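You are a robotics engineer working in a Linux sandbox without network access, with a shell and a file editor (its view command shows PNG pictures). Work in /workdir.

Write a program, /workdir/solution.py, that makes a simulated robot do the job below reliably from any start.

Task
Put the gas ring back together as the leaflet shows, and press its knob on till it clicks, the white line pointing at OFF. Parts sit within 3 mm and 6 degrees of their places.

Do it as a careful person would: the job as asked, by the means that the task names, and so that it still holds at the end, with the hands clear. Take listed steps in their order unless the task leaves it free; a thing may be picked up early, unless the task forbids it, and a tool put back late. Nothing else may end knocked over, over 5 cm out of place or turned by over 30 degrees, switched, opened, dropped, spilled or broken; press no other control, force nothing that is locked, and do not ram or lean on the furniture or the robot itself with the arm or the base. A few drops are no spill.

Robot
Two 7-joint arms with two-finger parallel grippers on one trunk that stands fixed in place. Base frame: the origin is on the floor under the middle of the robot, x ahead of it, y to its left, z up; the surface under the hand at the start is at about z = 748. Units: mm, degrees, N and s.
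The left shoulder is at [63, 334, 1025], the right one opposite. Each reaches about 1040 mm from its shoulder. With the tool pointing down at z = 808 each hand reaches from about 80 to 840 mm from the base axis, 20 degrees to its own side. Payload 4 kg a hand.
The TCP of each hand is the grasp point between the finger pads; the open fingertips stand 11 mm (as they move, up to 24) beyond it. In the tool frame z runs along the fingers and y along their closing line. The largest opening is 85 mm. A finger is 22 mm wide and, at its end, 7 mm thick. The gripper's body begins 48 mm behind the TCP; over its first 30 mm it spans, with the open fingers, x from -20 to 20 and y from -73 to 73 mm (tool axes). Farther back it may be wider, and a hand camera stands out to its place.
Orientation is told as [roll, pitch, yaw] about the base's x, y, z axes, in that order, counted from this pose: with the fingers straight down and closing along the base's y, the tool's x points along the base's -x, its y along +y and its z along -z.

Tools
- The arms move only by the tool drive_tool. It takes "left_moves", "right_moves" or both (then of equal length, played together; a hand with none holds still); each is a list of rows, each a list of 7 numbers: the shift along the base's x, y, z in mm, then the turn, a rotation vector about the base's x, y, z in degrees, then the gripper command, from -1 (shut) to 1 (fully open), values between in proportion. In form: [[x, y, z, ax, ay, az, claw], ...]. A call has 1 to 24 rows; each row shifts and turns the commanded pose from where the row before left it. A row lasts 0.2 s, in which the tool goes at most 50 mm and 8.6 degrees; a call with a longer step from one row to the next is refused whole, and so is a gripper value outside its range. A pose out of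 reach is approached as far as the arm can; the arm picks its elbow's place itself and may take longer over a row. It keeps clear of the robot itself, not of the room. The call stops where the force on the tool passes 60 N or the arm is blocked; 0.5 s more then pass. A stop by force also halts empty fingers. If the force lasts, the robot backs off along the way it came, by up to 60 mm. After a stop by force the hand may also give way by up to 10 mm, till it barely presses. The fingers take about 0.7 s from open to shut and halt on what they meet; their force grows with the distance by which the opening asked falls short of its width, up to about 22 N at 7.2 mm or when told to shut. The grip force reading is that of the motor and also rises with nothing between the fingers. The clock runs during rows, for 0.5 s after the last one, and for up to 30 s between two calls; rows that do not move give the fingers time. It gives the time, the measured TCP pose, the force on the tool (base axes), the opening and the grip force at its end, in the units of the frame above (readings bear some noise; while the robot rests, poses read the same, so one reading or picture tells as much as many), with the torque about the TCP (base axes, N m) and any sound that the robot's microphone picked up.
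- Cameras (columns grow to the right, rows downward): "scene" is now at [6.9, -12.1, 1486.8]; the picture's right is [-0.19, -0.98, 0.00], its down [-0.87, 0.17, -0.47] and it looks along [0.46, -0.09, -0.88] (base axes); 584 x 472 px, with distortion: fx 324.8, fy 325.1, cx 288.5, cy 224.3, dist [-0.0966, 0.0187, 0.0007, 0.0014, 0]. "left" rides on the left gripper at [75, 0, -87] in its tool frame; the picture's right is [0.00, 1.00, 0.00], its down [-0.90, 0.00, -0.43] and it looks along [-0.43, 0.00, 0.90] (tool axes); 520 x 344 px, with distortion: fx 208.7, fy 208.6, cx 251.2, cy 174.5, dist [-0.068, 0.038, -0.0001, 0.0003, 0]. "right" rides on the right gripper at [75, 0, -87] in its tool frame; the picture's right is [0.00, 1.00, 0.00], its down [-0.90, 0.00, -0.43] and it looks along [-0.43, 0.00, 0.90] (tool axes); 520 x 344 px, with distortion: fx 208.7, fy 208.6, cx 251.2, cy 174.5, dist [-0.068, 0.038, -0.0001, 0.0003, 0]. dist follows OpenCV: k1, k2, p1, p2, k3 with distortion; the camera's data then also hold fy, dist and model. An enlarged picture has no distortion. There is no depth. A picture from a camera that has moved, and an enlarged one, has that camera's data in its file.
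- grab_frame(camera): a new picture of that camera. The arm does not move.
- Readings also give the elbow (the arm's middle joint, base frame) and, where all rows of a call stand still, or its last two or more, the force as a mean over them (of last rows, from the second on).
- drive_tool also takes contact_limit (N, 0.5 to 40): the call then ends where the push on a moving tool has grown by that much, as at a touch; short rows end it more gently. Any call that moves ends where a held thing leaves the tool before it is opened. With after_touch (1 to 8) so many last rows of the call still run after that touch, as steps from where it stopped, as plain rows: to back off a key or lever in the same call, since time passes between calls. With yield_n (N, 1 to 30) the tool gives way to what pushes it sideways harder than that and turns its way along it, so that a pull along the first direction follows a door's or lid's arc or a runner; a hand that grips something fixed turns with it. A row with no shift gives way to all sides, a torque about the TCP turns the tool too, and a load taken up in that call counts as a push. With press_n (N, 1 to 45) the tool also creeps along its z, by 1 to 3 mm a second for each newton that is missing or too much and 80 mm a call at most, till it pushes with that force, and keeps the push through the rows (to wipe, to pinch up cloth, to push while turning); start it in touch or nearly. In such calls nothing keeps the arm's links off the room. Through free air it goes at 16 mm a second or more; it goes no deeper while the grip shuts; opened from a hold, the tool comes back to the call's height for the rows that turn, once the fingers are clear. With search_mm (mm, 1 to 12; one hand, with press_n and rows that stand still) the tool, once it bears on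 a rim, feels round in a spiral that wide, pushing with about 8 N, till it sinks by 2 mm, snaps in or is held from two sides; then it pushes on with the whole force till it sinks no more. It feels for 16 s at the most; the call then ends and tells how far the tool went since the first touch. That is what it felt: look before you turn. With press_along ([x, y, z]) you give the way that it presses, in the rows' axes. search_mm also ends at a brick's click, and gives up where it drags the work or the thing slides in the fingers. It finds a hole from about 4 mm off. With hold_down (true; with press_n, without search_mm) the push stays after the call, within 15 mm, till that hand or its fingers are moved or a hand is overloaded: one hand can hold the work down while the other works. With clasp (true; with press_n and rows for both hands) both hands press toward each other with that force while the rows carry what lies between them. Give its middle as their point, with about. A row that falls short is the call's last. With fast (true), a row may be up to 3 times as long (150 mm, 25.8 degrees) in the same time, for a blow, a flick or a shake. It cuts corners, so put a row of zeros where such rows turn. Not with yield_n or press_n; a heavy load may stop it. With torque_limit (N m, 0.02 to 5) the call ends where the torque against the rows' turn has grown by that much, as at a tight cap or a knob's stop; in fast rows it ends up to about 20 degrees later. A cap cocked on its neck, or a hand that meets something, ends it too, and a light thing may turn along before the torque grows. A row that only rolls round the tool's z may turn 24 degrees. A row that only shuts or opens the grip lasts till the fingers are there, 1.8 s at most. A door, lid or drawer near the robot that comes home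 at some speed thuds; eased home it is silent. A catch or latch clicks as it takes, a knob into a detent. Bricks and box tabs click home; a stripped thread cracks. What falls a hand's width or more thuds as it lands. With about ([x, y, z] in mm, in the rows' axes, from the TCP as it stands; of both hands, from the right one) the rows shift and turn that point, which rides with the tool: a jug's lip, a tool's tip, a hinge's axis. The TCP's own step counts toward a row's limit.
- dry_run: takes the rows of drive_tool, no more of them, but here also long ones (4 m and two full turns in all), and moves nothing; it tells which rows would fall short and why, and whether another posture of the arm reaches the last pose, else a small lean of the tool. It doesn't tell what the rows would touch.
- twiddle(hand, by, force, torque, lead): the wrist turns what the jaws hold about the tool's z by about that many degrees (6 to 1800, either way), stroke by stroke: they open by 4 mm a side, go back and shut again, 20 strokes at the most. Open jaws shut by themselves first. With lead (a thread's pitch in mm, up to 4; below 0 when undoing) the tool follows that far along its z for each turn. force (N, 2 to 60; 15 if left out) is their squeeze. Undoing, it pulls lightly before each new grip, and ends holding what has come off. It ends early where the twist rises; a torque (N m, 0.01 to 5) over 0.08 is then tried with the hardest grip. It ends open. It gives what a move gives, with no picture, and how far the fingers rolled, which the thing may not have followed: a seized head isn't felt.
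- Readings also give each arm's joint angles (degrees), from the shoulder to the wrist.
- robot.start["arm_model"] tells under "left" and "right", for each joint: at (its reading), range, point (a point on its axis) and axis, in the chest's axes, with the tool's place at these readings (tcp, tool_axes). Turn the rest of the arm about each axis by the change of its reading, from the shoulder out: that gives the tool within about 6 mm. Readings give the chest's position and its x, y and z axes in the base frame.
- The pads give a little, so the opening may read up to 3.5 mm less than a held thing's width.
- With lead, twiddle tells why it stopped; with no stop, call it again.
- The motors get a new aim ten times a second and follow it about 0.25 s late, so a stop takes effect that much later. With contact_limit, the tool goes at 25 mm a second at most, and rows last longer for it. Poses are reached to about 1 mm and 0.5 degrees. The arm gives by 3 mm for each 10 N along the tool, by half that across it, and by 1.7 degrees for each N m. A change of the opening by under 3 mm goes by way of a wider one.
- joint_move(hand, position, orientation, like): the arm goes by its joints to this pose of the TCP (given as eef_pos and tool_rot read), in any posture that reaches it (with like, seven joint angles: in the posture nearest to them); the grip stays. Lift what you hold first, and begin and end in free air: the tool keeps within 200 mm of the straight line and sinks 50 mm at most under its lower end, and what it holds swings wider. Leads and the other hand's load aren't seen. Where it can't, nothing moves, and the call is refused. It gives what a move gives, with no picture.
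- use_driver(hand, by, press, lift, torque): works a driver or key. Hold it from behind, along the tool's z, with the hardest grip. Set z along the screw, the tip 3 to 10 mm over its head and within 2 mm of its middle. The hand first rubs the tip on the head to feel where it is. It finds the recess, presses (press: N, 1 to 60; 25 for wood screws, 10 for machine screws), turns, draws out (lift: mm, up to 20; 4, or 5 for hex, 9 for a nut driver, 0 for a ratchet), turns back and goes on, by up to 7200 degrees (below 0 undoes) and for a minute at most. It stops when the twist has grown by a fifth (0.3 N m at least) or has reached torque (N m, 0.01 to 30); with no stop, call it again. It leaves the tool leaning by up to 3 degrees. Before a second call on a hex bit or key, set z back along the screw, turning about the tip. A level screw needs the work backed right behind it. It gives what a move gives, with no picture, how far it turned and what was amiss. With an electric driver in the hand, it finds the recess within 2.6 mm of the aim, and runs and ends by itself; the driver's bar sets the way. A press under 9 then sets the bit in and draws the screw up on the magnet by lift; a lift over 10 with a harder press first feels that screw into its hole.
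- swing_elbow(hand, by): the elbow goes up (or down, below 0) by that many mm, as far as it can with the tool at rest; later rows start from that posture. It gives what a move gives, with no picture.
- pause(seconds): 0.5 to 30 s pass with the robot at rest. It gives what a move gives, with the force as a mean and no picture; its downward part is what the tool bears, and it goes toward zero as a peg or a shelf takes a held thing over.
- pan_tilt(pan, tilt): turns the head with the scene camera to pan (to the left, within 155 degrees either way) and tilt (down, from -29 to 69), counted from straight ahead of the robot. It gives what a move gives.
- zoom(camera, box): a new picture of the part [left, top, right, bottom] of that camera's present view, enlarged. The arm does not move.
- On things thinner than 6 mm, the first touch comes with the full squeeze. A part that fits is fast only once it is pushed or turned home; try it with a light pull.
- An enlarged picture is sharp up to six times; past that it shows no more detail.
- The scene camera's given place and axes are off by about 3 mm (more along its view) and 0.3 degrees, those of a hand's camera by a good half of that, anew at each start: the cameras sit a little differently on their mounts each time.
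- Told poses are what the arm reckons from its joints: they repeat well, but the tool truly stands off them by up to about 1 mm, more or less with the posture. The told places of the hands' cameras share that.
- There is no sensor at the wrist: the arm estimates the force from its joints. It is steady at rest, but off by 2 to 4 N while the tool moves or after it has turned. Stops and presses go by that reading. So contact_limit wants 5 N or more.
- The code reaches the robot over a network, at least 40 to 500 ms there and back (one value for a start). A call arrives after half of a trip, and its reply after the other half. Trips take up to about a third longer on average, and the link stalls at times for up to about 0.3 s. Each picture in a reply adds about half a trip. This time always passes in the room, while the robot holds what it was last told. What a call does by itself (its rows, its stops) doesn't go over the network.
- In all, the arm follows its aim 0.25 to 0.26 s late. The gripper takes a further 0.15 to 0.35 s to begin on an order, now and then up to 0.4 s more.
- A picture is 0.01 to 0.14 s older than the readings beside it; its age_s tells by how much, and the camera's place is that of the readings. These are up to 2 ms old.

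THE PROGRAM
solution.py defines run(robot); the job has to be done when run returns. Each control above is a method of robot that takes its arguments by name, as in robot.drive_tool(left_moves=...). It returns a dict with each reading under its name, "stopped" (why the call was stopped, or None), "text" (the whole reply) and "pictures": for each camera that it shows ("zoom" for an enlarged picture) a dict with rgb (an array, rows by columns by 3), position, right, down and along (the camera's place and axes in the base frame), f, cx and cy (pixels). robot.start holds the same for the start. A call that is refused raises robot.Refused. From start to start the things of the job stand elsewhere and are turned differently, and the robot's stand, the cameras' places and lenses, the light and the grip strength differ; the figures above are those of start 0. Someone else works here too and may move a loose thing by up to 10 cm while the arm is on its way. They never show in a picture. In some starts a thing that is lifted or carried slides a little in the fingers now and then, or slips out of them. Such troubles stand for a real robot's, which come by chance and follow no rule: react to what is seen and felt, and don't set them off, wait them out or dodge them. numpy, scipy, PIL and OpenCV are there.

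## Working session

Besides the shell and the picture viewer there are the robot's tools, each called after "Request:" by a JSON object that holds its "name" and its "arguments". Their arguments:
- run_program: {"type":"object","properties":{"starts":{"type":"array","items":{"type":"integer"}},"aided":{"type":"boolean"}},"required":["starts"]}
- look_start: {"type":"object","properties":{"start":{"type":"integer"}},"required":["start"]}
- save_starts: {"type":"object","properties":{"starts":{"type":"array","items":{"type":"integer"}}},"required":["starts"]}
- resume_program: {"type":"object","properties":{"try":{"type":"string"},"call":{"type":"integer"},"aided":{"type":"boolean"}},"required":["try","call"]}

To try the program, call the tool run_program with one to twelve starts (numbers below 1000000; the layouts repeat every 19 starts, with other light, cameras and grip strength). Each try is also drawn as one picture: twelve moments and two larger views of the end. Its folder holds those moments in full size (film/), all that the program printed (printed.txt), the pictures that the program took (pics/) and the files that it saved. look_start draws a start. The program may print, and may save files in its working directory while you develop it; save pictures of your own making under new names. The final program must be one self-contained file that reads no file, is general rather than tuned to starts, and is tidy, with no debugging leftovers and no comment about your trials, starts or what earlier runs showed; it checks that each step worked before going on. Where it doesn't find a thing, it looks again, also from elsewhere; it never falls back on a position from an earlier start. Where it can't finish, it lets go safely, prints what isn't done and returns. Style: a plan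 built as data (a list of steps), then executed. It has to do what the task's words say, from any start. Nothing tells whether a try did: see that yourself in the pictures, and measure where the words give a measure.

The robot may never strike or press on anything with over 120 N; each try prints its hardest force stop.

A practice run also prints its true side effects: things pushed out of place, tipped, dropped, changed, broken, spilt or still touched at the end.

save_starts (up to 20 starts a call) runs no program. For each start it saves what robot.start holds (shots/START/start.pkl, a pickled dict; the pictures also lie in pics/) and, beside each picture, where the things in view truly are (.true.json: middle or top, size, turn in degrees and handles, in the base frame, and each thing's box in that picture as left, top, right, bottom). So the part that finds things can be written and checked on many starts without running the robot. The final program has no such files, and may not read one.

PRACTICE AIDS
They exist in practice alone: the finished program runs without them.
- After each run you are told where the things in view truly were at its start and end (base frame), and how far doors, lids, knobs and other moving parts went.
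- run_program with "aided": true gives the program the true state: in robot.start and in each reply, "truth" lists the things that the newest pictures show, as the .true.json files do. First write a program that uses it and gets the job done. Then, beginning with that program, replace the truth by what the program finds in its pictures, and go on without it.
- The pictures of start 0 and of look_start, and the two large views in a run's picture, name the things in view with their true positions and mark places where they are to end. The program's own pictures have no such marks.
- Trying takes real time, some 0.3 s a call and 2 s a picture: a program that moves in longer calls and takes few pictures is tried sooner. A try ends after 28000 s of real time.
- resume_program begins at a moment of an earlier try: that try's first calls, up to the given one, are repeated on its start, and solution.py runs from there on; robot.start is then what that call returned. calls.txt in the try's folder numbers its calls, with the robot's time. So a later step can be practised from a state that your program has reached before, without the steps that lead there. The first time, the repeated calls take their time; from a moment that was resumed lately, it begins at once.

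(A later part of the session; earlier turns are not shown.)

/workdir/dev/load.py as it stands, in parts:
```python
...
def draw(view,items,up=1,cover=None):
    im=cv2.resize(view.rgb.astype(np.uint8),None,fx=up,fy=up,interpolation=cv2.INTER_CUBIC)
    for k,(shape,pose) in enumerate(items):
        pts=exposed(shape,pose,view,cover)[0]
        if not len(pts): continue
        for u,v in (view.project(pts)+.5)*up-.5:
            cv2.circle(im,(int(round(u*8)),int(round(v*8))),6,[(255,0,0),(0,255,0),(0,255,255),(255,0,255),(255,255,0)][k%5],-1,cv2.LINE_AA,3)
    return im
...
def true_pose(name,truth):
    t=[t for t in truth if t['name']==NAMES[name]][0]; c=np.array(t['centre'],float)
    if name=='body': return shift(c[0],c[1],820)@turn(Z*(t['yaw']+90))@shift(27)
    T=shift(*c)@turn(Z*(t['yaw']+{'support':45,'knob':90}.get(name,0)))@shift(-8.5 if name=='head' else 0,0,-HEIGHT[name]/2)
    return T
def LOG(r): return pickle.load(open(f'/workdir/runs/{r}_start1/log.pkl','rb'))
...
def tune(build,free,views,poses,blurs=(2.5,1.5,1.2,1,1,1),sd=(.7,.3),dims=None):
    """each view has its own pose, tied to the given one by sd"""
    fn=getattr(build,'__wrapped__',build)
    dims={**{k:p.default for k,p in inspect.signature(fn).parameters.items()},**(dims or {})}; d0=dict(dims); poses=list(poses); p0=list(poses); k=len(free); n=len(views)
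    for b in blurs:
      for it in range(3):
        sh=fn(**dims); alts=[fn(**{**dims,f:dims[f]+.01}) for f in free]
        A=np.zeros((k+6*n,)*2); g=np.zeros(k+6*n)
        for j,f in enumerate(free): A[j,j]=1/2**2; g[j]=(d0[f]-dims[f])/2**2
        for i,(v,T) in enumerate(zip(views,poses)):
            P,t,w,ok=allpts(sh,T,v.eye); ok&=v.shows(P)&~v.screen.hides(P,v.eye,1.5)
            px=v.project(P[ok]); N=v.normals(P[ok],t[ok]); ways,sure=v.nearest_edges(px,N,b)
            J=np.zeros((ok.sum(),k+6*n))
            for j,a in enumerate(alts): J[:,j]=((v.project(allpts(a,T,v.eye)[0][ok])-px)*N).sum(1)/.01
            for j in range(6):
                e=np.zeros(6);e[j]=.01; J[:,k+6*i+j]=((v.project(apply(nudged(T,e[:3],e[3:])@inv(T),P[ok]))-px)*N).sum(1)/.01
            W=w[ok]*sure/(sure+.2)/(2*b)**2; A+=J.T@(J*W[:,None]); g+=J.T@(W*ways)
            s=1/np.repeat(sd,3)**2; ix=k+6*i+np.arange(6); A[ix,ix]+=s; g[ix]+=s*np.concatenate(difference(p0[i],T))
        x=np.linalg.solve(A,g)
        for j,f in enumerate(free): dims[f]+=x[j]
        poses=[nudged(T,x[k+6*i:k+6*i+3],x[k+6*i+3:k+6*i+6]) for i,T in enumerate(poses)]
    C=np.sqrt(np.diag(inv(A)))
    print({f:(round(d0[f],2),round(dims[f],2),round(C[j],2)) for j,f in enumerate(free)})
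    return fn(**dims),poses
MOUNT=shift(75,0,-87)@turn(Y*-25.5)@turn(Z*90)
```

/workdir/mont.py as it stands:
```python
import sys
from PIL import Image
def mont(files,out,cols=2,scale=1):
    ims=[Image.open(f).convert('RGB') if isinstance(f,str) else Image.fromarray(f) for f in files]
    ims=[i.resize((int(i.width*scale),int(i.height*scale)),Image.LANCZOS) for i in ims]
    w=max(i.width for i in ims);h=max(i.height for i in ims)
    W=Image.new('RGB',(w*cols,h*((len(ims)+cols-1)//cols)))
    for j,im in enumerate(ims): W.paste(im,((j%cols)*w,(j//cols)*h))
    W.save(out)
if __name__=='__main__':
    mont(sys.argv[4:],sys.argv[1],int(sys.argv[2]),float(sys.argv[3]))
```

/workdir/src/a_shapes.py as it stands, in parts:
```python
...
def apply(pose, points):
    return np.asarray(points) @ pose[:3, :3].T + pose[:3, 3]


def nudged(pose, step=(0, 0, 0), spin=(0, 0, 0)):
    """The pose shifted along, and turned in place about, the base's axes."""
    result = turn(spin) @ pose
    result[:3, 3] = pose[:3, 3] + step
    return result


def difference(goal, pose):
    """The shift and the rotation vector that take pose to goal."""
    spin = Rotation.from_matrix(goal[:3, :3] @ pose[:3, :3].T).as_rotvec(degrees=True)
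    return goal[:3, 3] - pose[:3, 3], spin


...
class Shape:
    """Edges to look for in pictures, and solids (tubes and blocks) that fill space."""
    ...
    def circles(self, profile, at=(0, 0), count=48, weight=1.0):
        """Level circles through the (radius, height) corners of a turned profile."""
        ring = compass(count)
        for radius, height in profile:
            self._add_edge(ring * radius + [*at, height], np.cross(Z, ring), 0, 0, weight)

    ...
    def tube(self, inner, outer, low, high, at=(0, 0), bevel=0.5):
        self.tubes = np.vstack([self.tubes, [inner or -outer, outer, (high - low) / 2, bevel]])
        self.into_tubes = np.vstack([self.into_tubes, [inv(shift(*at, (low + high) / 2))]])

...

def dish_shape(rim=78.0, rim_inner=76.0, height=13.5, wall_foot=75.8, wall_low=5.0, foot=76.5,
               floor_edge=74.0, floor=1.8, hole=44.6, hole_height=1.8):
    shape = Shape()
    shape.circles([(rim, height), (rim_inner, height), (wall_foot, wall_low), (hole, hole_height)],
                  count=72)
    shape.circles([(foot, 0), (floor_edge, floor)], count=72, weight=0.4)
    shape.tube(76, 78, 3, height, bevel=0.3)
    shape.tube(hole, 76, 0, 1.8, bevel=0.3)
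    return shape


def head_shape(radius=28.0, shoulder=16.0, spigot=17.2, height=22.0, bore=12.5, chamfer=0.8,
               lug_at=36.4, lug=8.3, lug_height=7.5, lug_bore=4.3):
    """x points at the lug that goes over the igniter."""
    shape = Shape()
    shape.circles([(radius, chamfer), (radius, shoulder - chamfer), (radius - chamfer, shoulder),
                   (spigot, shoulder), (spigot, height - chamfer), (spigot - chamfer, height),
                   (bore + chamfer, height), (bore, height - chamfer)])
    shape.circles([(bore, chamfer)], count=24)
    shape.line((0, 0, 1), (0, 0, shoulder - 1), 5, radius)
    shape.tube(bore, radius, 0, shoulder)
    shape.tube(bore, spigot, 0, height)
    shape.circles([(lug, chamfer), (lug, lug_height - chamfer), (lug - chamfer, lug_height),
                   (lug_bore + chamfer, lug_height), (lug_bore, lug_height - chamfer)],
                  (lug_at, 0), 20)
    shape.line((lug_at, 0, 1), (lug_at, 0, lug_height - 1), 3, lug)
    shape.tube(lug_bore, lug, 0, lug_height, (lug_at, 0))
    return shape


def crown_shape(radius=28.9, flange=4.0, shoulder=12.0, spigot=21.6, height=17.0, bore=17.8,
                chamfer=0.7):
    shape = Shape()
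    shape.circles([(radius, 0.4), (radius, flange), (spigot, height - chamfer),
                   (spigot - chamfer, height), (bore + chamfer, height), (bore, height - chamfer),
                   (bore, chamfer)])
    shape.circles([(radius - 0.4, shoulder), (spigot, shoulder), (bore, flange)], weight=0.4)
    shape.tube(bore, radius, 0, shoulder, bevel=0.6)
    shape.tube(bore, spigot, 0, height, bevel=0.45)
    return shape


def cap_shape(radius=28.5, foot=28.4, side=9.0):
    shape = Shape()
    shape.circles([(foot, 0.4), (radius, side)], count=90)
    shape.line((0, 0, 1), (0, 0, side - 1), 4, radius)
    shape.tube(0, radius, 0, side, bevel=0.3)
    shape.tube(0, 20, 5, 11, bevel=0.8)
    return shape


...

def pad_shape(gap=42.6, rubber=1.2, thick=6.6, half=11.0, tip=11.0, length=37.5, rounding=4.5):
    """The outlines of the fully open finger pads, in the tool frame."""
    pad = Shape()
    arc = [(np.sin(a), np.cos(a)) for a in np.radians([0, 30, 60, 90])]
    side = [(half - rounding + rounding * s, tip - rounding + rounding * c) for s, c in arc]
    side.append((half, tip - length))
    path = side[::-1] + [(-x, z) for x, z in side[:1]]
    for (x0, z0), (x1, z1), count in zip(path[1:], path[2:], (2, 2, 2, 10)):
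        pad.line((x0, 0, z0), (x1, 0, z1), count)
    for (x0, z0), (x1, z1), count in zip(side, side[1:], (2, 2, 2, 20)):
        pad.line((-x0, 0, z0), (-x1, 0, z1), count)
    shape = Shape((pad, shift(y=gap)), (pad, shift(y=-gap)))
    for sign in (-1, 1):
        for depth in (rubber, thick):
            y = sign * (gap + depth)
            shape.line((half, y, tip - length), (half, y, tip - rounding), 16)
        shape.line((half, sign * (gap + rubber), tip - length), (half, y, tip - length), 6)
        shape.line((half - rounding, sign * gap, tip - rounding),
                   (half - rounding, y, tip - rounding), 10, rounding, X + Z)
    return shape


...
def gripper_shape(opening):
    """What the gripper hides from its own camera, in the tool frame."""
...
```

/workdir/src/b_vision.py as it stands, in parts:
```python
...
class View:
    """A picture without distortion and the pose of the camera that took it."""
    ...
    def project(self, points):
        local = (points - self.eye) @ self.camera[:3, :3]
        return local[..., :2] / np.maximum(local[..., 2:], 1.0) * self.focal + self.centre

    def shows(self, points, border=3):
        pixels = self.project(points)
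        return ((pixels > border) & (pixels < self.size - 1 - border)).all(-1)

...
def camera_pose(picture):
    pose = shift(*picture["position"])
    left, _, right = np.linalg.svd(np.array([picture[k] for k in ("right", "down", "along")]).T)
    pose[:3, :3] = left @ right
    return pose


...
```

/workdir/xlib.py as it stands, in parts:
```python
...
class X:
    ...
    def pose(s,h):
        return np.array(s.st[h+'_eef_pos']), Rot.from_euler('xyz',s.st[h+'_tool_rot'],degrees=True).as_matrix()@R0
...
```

View /workdir/pics/a.png

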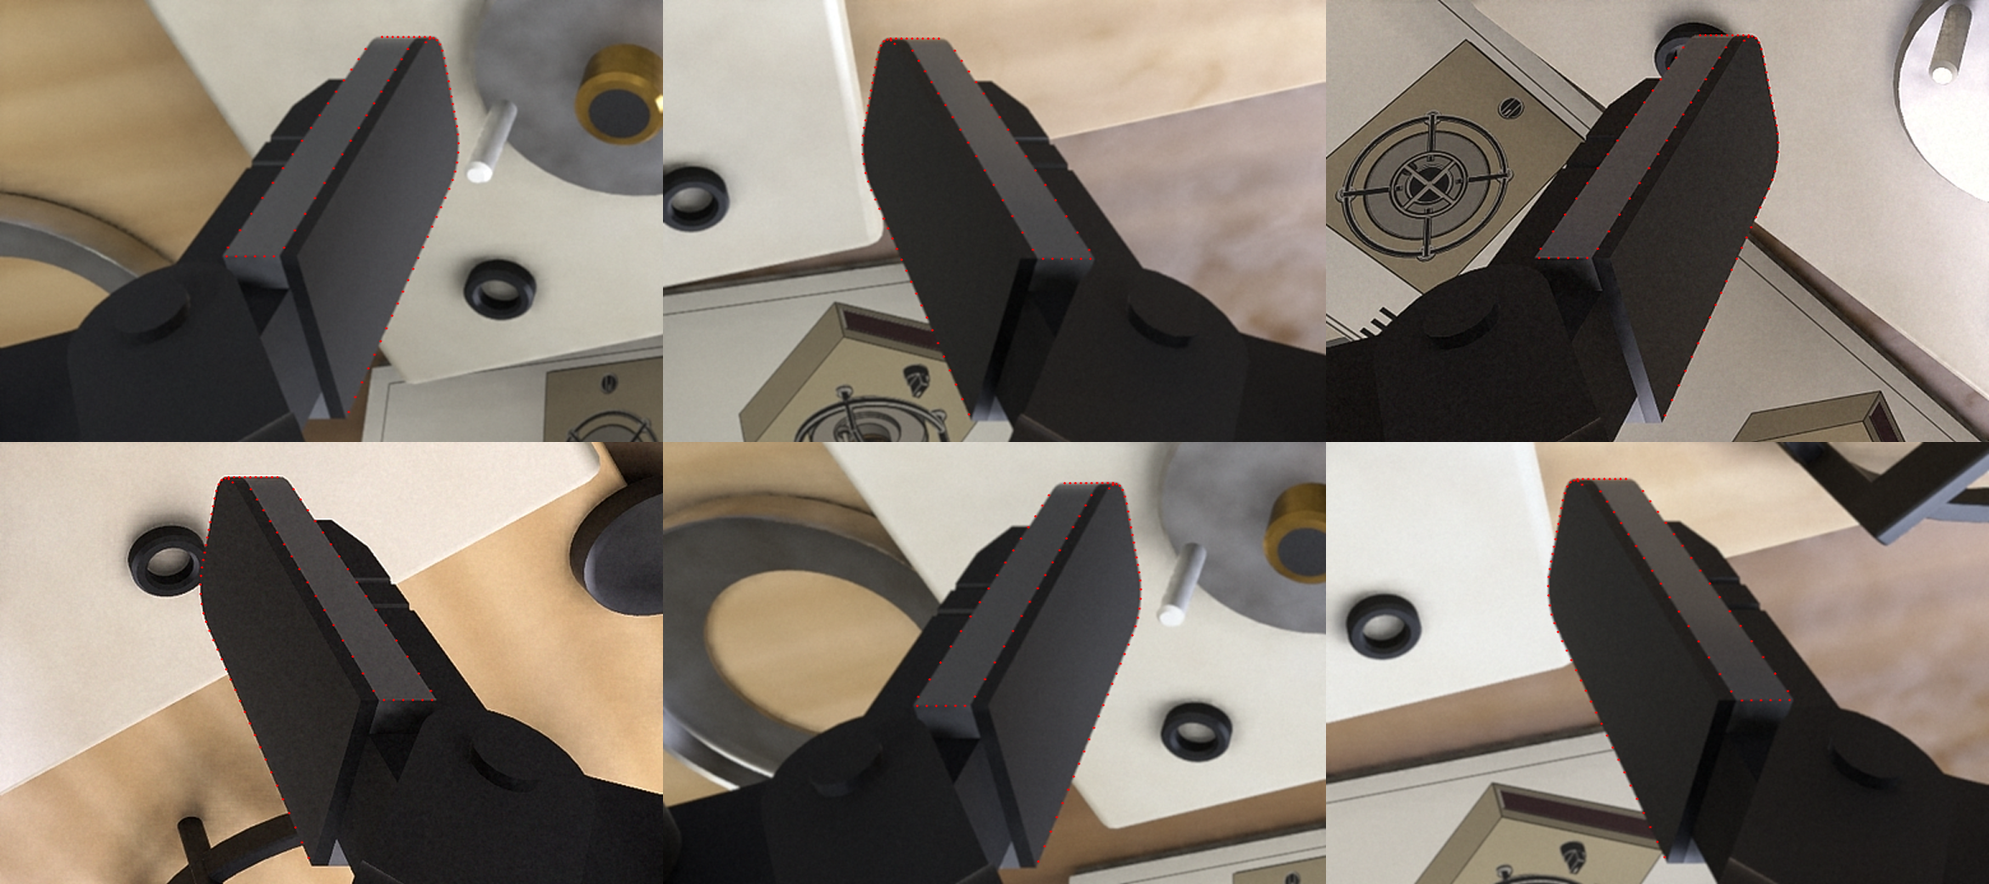

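```bash
cd /workdir; sed -i 's/def pad_shape(gap=42.6, rubber=1.2, thick=6.6, half=11.0, tip=11.0, length=37.5, rounding=4.5)/def pad_shape(gap=42.6, rubber=1.55, thick=6.6, half=11.0, tip=11.1, length=37.5, rounding=4.9)/' src/a_shapes.py
cat > dev/t6.py <<'EOF'
exec(open('/workdir/dev/load.py').read())
L=LOG('004'); L5=LOG('005'); L6=LOG('006')
cal={}
for h in('left','right'):
    vs=[View(p['rgb'],MOUNT,p['f'],(p['cx'],p['cy'])) for p in L+L5+L6 if p['cam']==h and p['st'][h+'_grip_width']>84.9]
    vs=[v for v in vs if v.shows(pad_shape().edges[:,:3]).mean()>.6]
    r=fit(pad_shape(),np.eye(4),vs,reach=1.5,slack=(3,3,3,.05,.05,.05)); print(h,len(vs),*difference(r.pose,np.eye(4)),r.match); cal[h]=inv(r.pose)@MOUNT
def VC(p):
    tool=camera_pose(p)@inv(MOUNT)
    return View(p['rgb'],tool@cal[p['cam']],p['f'],(p['cx'],p['cy']),Shape((gripper_shape(round(p['st'][p['cam']+'_grip_width'])),tool)))
if __name__=='__main__':
  truth=json.load(open('shots/1/pics/000_scene.true.json'))['things']
  ims=[]
  for name,idx in dict(head=[1,2,3],crown=[4,5,6],trivet=[7,8,9],dish=[10,11,12],cap=[13,14,15],knob=[16,17,18,19],support=[20,21,22,23],body=list(range(24,33))).items():
    try: T=true_pose(name,L[idx[1]]['st']['truth'])
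    except IndexError: T=true_pose(name,truth)
    build=globals()[name+'_shape']; sh=build(); views=[VC(L[i]) for i in idx]
    s=fit(sh,T,views,reach=2.0,slack=(5,5,1.5,.01,.01,5)); print(name,*difference(s.pose,T),s.pose[2,3].round(2),round(s.match,2))
    free=list(inspect.signature(build).parameters)
    sh,poses=tune(build,free,views,[s.pose]*len(views),sd=(.3,.15),blurs=(3,2,1.5,1,1,1))
    for v,p in zip(views,poses):
        s=fit(sh,p,[v],reach=1.0,slack=(5,5,5,5,5,5)); print('   ',*difference(s.pose,T),round(s.match,2))
    ims+=[draw(v,[(sh,p)],1.5) for v,p in zip(views,poses)]
  mont(ims[:12],'pics/a.png',3,.85);mont(ims[12:24],'pics/b.png',3,.85);mont(ims[24:],'pics/c.png',3,.85)
EOF
sed -i 's/round(dims\[f\],2),round(C\[j\],2)/round(float(dims[f]),2),round(float(C[j]),2)/' dev/load.py; python dev/t6.py
```

```text
left 11 [ 0.78 -1.21 -1.93] [ 0.1  -0.03 -0.01] 0.8488926693800504
right 5 [-0.14 -1.56 -1.78] [ 0.03 -0.01 -0.01] 0.8688075646611197
head [ 1.3  -0.21  1.45] [-0.  -0.   0.5] 761.45 0.58
{'radius': (28.0, 27.3, 0.06), 'shoulder': (16.0, 16.27, 0.13), 'spigot': (17.2, 17.26, 0.06), 'height': (22.0, 21.46, 0.13), 'bore': (12.5, 12.58, 0.06), 'chamfer': (0.8, 0.0, 0.04), 'lug_at': (36.4, 36.45, 0.1), 'lug': (8.3, 8.51, 0.07), 'lug_height': (7.5, 7.31, 0.15), 'lug_bore': (4.3, 4.48, 0.07)}
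    [ 0.81 -0.56  1.49] [-0.25  0.1   0.31] 0.73
    [ 1.26 -0.25  1.24] [-0.14 -0.08  0.11] 0.7
    [ 1.71 -0.3   1.3 ] [-0.2  -0.08  0.25] 0.65
crown [1.12 0.26 2.11] [0. 0. 0.] 761.61 0.55
{'radius': (28.9, 28.94, 0.07), 'flange': (4.0, 4.27, 0.21), 'shoulder': (12.0, 11.68, 0.26), 'spigot': (21.6, 21.0, 0.04), 'height': (17.0, 17.17, 0.13), 'bore': (17.8, 18.74, 0.04), 'chamfer': (0.7, -0.01, 0.04)}
    [1.04 0.8  0.28] [-1.74 -1.24  0.  ] 0.55
    [0.95 0.08 2.17] [-0.44  0.1   0.  ] 0.76
    [ 1.84 -0.03  2.29] [-1.52 -2.81 -0.  ] 0.76
trivet [0.92 0.57 0.84] [ 0.   -0.    0.13] 760.84 0.62
{'outer': (48.0, 47.26, 0.08), 'inner': (42.3, 42.62, 0.08), 'height': (12.0, 12.28, 0.2), 'chamfer': (0.6, -0.01, 0.08), 'half': (2.5, 2.36, 0.04), 'spoke_low': (0.5, 1.24, 0.31)}
    [0.66 0.46 0.81] [-0.38 -0.32 -0.1 ] 0.73
    [1.01 0.34 0.6 ] [ 0.04 -0.13 -0.01] 0.8
    [1.   0.74 0.58] [0.36 0.04 0.22] 0.77
dish [ 0.59 -0.09 -0.6 ] [-0.  0. -0.] 759.65 0.55
{'rim': (78.0, 75.77, 0.13), 'rim_inner': (76.0, 75.77, 0.13), 'height': (13.5, 13.2, 0.32), 'wall_foot': (75.8, 75.19, 0.17), 'wall_low': (5.0, 5.2, 0.43), 'foot': (76.5, 76.81, 0.18), 'floor_edge': (74.0, 75.49, 0.28), 'floor': (1.8, 4.54, 0.63), 'hole': (44.6, 44.5, 0.11), 'hole_height': (1.8, 3.69, 0.36)}
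    [ 0.75  0.38 -0.89] [ 0.56 -0.11 -0.  ] 0.76
    [ 0.79  0.23 -0.5 ] [-0.05 -0.08 -0.  ] 0.77
    [ 0.22 -0.23 -0.55] [-0.61 -0.21  0.  ] 0.87
cap [-0.99  1.27 -2.13] [-0.  0. -0.] 758.37 0.7
{'radius': (28.5, 28.46, 0.05), 'foot': (28.4, 28.28, 0.12), 'side': (9.0, 9.01, 0.17)}
    [-0.99  1.07 -2.09] [ 0.4  -0.49 -0.  ] 0.97
    [-0.76  1.64 -2.47] [ 0.03 -0.07 -0.04] 0.83
    [-0.97  1.34 -2.01] [-0.16  0.02 -0.13] 0.86
knob [-0.61  0.48 -1.33] [ 0.    0.   -0.28] 758.67 0.63
{'foot': (17.0, 16.96, 0.05), 'neck': (15.5, 15.5, 0.03), 'shoulder': (14.0, 14.09, 0.11), 'length': (15.0, 14.87, 0.06), 'half': (5.5, 5.34, 0.06), 'height': (28.0, 28.35, 0.1), 'rounding': (2.5, 3.24, 0.18), 'mark_from': (2.0, 1.86, 0.09), 'mark_to': (12.7, 12.56, 0.08), 'mark_half': (1.5, 1.39, 0.03)}
    [-0.5   0.6  -1.51] [ 0.08  0.28 -0.31] 0.87
    [-1.05  0.02 -1.36] [-0.75  0.99  0.58] 0.76
    [-0.74  0.66 -1.58] [ 0.18  0.21 -0.54] 0.88
    [-0.69  0.43 -1.43] [-0.   -0.06 -0.24] 0.81
support [-1.29  0.14 -1.42] [-0.   -0.   -0.04] 758.58 0.6
{'outer': (102.0, 101.64, 0.13), 'inner': (94.2, 94.27, 0.12), 'ring_low': (17.0, 17.15, 0.34), 'ring_high': (24.5, 26.47, 0.28), 'half': (3.0, 3.2, 0.05), 'tip': (34.4, 34.06, 0.18), 'step': (49.5, 49.77, 0.22), 'under': (47.0, 46.61, 0.34), 'ledge': (54.0, 53.52, 0.34), 'top': (62.0, 61.58, 0.27), 'leg': (92.5, 92.44, 0.26), 'leg_outer': (103.0, 102.46, 0.19), 'foot_at': (98.1, 98.06, 0.21), 'foot': (5.2, 5.44, 0.13)}
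    [-0.76 -0.04 -1.96] [-0.25  0.2  -0.05] 0.72
    [-1.7   0.22 -1.57] [-0.12  0.31 -0.12] 0.73
    [-1.43 -0.08 -0.9 ] [-0.19  0.24 -0.02] 0.74
    [-1.69  0.32 -1.31] [ 0.02  0.3  -0.03] 0.73
body [-0.47  0.14 -0.63] [-0.    0.    0.02] 819.37 0.56
{'socket': (98.1, 98.19, 0.1), 'socket_outer': (10.9, 11.1, 0.08), 'socket_inner': (6.1, 6.32, 0.08), 'socket_height': (4.0, 4.08, 0.17), 'plate': (43.6, 43.57, 0.08), 'plate_top': (41.6, 41.57, 0.08), 'plate_height': (7.0, 7.35, 0.17), 'jet': (12.0, 11.96, 0.07), 'jet_top': (10.6, 10.72, 0.1), 'jet_height': (22.0, 21.5, 0.17), 'nozzle': (7.8, 7.92, 0.09), 'igniter_at': (36.4, 36.38, 0.17), 'igniter': (3.4, 3.41, 0.1), 'shaft_height': (14.0, 13.97, 0.12), 'washer_height': (1.5, 1.4, 0.13)}
    [-0.96  0.26  0.18] [-0.34  0.06  0.  ] 0.65
    [-0.4   0.6  -0.96] [-0.1  -0.14 -0.03] 0.69
    [ 0.07  0.61 -0.66] [-0.1  -0.14 -0.02] 0.65
    [-0.27  1.17 -0.28] [-0.01 -0.08  0.44] 0.8
    [-0.52 -0.41 -1.2 ] [-0.02  0.03 -0.19] 0.75
    [-0.8  -0.01  0.29] [-0.19 -0.2  -0.09] 0.77
    [-0.61 -0.56 -1.6 ] [-0.15 -0.14 -0.12] 0.71
    [-0.59 -0.38 -1.8 ] [-0.04  0.03 -0.12] 0.71
    [ 0.33 -0.41 -1.21] [-0.28  0.07 -0.1 ] 0.71
```

```bash
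cd /workdir; cat > dev/t7.py <<'EOF'
__name__='x'
exec(open('/workdir/dev/t6.py').read())
ims=[]
for name,idx,kw in (('crown',[4,6],dict(bore=18.2)),('head',[2],{}),('dish',[10],{})):
    T=true_pose(name,L[idx[0]]['st']['truth'])
    build=globals()[name+'_shape']; sh=build(**kw); views=[VC(L[i]) for i in idx]
    for v in views:
        s=fit(sh,nudged(T,(1,0,1.2)),[v],reach=1.0,slack=(3,3,.3,.1,.1,2)); print(*difference(s.pose,T),s.match)
        im=draw(v,[(sh,s.pose)],3); c=(v.project(apply(s.pose,[0,0,10]))*3).astype(int); y0=int(np.clip(c[1]-450,0,im.shape[0]-900));x0=int(np.clip(c[0]-500,0,im.shape[1]-1000)); ims.append(im[y0:y0+900,x0:x0+1000])
mont(ims,'pics/a.png',2,1)
EOF
python dev/t7.py
```

```text
left 11 [ 0.78 -1.21 -1.93] [ 0.1  -0.03 -0.01] 0.8488926693800504
right 5 [-0.14 -1.56 -1.78] [ 0.03 -0.01 -0.01] 0.8688075646611197
[0.98 0.65 1.66] [-0.01 -0.   -0.  ] 0.584082341886886
[1.   0.32 1.23] [-0.02  0.01  0.  ] 0.46979318454647356
[1.27 0.   1.38] [ 0.   -0.05  0.48] 0.6876422372565444
[1.01 0.76 0.01] [-0.15 -0.02 -0.  ] 0.5386209368694369
```

View /workdir/pics/a.png

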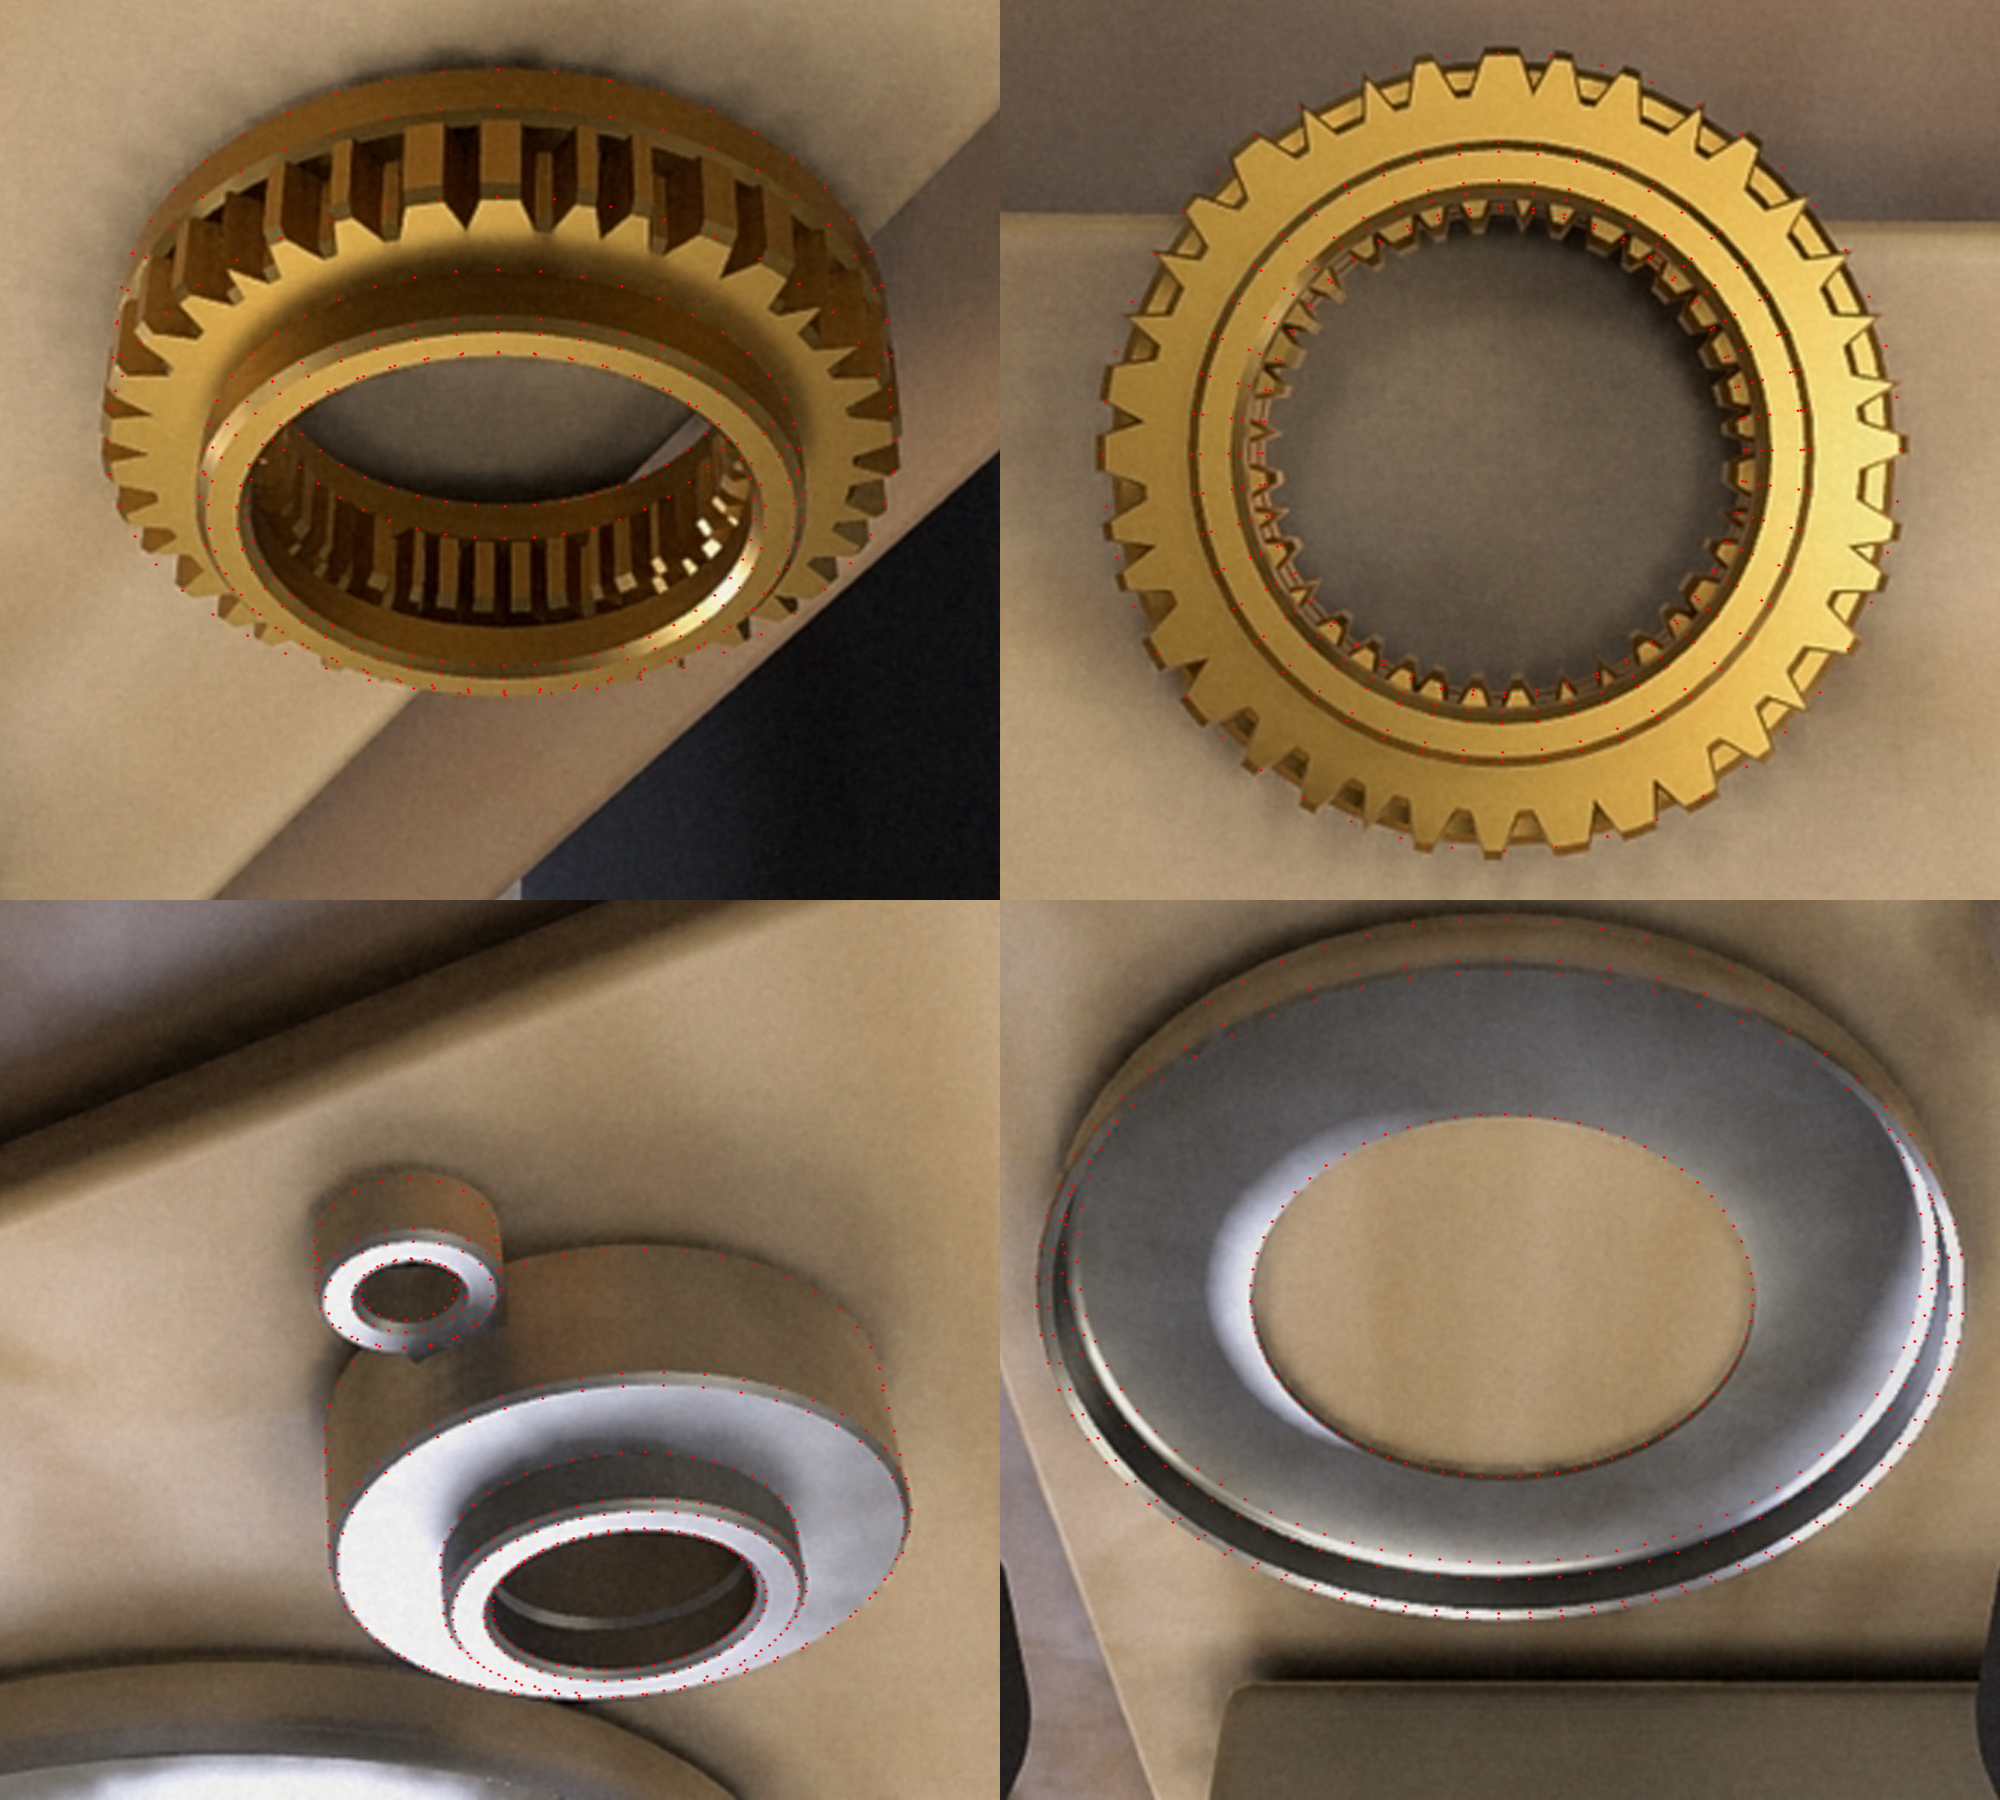

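```bash
cd /workdir; python - <<'EOF'
s=open('src/a_shapes.py').read()
a=s.index('def dish_shape'); b=s.index('def head_shape')
s=s[:a]+'''def dish_shape(rim=78.0, rim_inner=75.7, height=13.5, wall_foot=75.5, wall_low=5.3, foot=78.0,
               foot_height=1.5, hole=44.6, hole_height=2.5):
    shape = Shape()
    shape.circles([(rim, height - 0.3), (rim_inner, height), (wall_foot, wall_low),
                   (foot, foot_height)], count=72)
    shape.circles([(hole, hole_height)], count=72, weight=2.0)
    shape.tube(75.7, 78, 2, height, bevel=0.45)
    shape.tube(hole, 76, 0, 2.5, bevel=0.4)
    return shape


'''+s[b:]
a=s.index('def crown_shape'); b=s.index('def cap_shape')
s=s[:a]+'''def crown_shape(radius=29.0, flange=4.0, shoulder=12.0, spigot=21.8, height=17.0, bore=18.0,
                chamfer=0.8):
    shape = Shape()
    shape.circles([(radius, chamfer), (spigot, height - chamfer), (spigot - chamfer, height),
                   (bore + chamfer, height), (bore, height - chamfer), (bore, chamfer)])
    shape.circles([(radius, flange - chamfer), (radius - chamfer, flange), (spigot, shoulder),
                   (bore, flange - chamfer), (bore, shoulder + chamfer)], weight=0.4)
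    shape.circles([(radius - 0.4, shoulder)], weight=0.2)
    shape.tube(bore, radius, 0, shoulder, bevel=0.6)
    shape.tube(bore, spigot, 0, height, bevel=0.45)
    return shape


'''+s[b:]
open('src/a_shapes.py','w').write(s)
EOF
cat > dev/t8.py <<'EOF'
__name__='x'
exec(open('/workdir/dev/t6.py').read())
truth=json.load(open('shots/1/pics/000_scene.true.json'))['things']
for name,idx,i5,kw in (('crown',[4,5,6],[7,8],{}),('head',[1,2,3],[0,1],{}),('dish',[10,11,12],[21,22],{}),('trivet',[7,8,9],[14,15],dict(chamfer=.8))):
    build=globals()[name+'_shape']; sh=build(**kw); views=[VC(L[i]) for i in idx]+[VC(L5[i]) for i in i5]
    Ts=[true_pose(name,L[idx[0]]['st']['truth'])]*len(idx)+[true_pose(name,truth)]*len(i5)
    poses=[fit(sh,nudged(T,(1,0,1.0)),[v],reach=1.0,slack=(3,3,.3,.1,.1,2)).pose for v,T in zip(views,Ts)]
    free=[k for k in inspect.signature(build).parameters if k!='chamfer']
    sh,poses=tune(build,free,views,poses,sd=(.4,.15),blurs=(1,1,.9,.9),dims=kw)
    for v,p,T in zip(views,poses,Ts):
        s=fit(sh,p,[v],reach=1.0,slack=(5,5,5,5,5,5)); print('   ',*difference(s.pose,T),round(s.match,2),round(s.seen,2))
EOF
python dev/t8.py
```

```text
left 11 [ 0.78 -1.21 -1.93] [ 0.1  -0.03 -0.01] 0.8488926693800504
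right 5 [-0.14 -1.56 -1.78] [ 0.03 -0.01 -0.01] 0.8688075646611197
{'radius': (29.0, 29.15, 0.06), 'flange': (4.0, 5.21, 0.19), 'shoulder': (12.0, 12.3, 0.16), 'spigot': (21.8, 21.86, 0.03), 'height': (17.0, 17.18, 0.1), 'bore': (18.0, 17.99, 0.03)}
    [1.06 0.51 1.69] [-0.09 -0.01  0.  ] 0.72 1.0
    [1.21 0.52 1.43] [ 0.08 -0.2  -0.  ] 0.73 1.0
    [2.67 0.19 1.98] [-0.67 -6.06  0.01] 0.67 1.0
    [0.89 0.37 1.5 ] [-0.11 -0.23 -0.  ] 0.53 1.0
    [0.8  0.13 1.56] [-0.3 -0.1  0. ] 0.61 1.0
{'radius': (28.0, 27.98, 0.05), 'shoulder': (16.0, 16.34, 0.11), 'spigot': (17.2, 17.19, 0.04), 'height': (22.0, 22.32, 0.11), 'bore': (12.5, 12.6, 0.04), 'lug_at': (36.4, 36.38, 0.07), 'lug': (8.3, 8.55, 0.05), 'lug_height': (7.5, 8.08, 0.12), 'lug_bore': (4.3, 4.45, 0.05)}
    [ 0.78 -0.6   1.52] [-0.15 -0.06  0.44] 0.72 0.79
    [ 1.31 -0.07  1.1 ] [ 0.04 -0.19  0.26] 0.73 1.0
    [1.45 0.07 1.  ] [-0.07  0.13  0.06] 0.66 0.98
    [0.74 0.3  1.29] [-0.17 -0.12 -0.44] 0.66 1.0
    [1.04 0.43 1.36] [-0.17 -0.1  -0.26] 0.64 1.0
{'rim': (78.0, 77.95, 0.13), 'rim_inner': (75.7, 75.6, 0.13), 'height': (13.5, 13.24, 0.32), 'wall_foot': (75.5, 75.32, 0.16), 'wall_low': (5.3, 4.34, 0.39), 'foot': (78.0, 77.89, 0.18), 'foot_height': (1.5, 1.32, 0.51), 'hole': (44.6, 44.63, 0.08), 'hole_height': (2.5, 2.66, 0.33)}
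    [0.84 0.7  0.04] [-0.02  0.02  0.  ] 0.73 1.0
    [0.83 0.29 0.04] [-0.1  -0.04 -0.  ] 0.74 1.0
    [ 0.27 -0.21 -0.1 ] [-0.57  0.07  0.  ] 0.83 1.0
    [ 0.37 -0.05  0.28] [-0.2 -0.2  0. ] 0.74 0.85
    [0.53 0.08 0.68] [-0.3  -0.25  0.  ] 0.71 0.57
{'outer': (48.0, 47.93, 0.07), 'inner': (42.3, 42.23, 0.06), 'height': (12.0, 12.29, 0.17), 'half': (2.5, 2.38, 0.03), 'spoke_low': (0.5, 1.2, 0.26)}
    [0.6  0.49 0.64] [-0.29 -0.18 -0.09] 0.66 1.0
    [1.01 0.31 0.66] [ 0.03 -0.21 -0.05] 0.73 1.0
    [0.97 0.67 0.7 ] [0.34 0.13 0.26] 0.71 1.0
    [0.51 0.24 0.99] [-0.17 -0.09  0.53] 0.66 0.69
    [0.79 0.24 0.78] [-0.49  0.04 -0.48] 0.67 0.38
```

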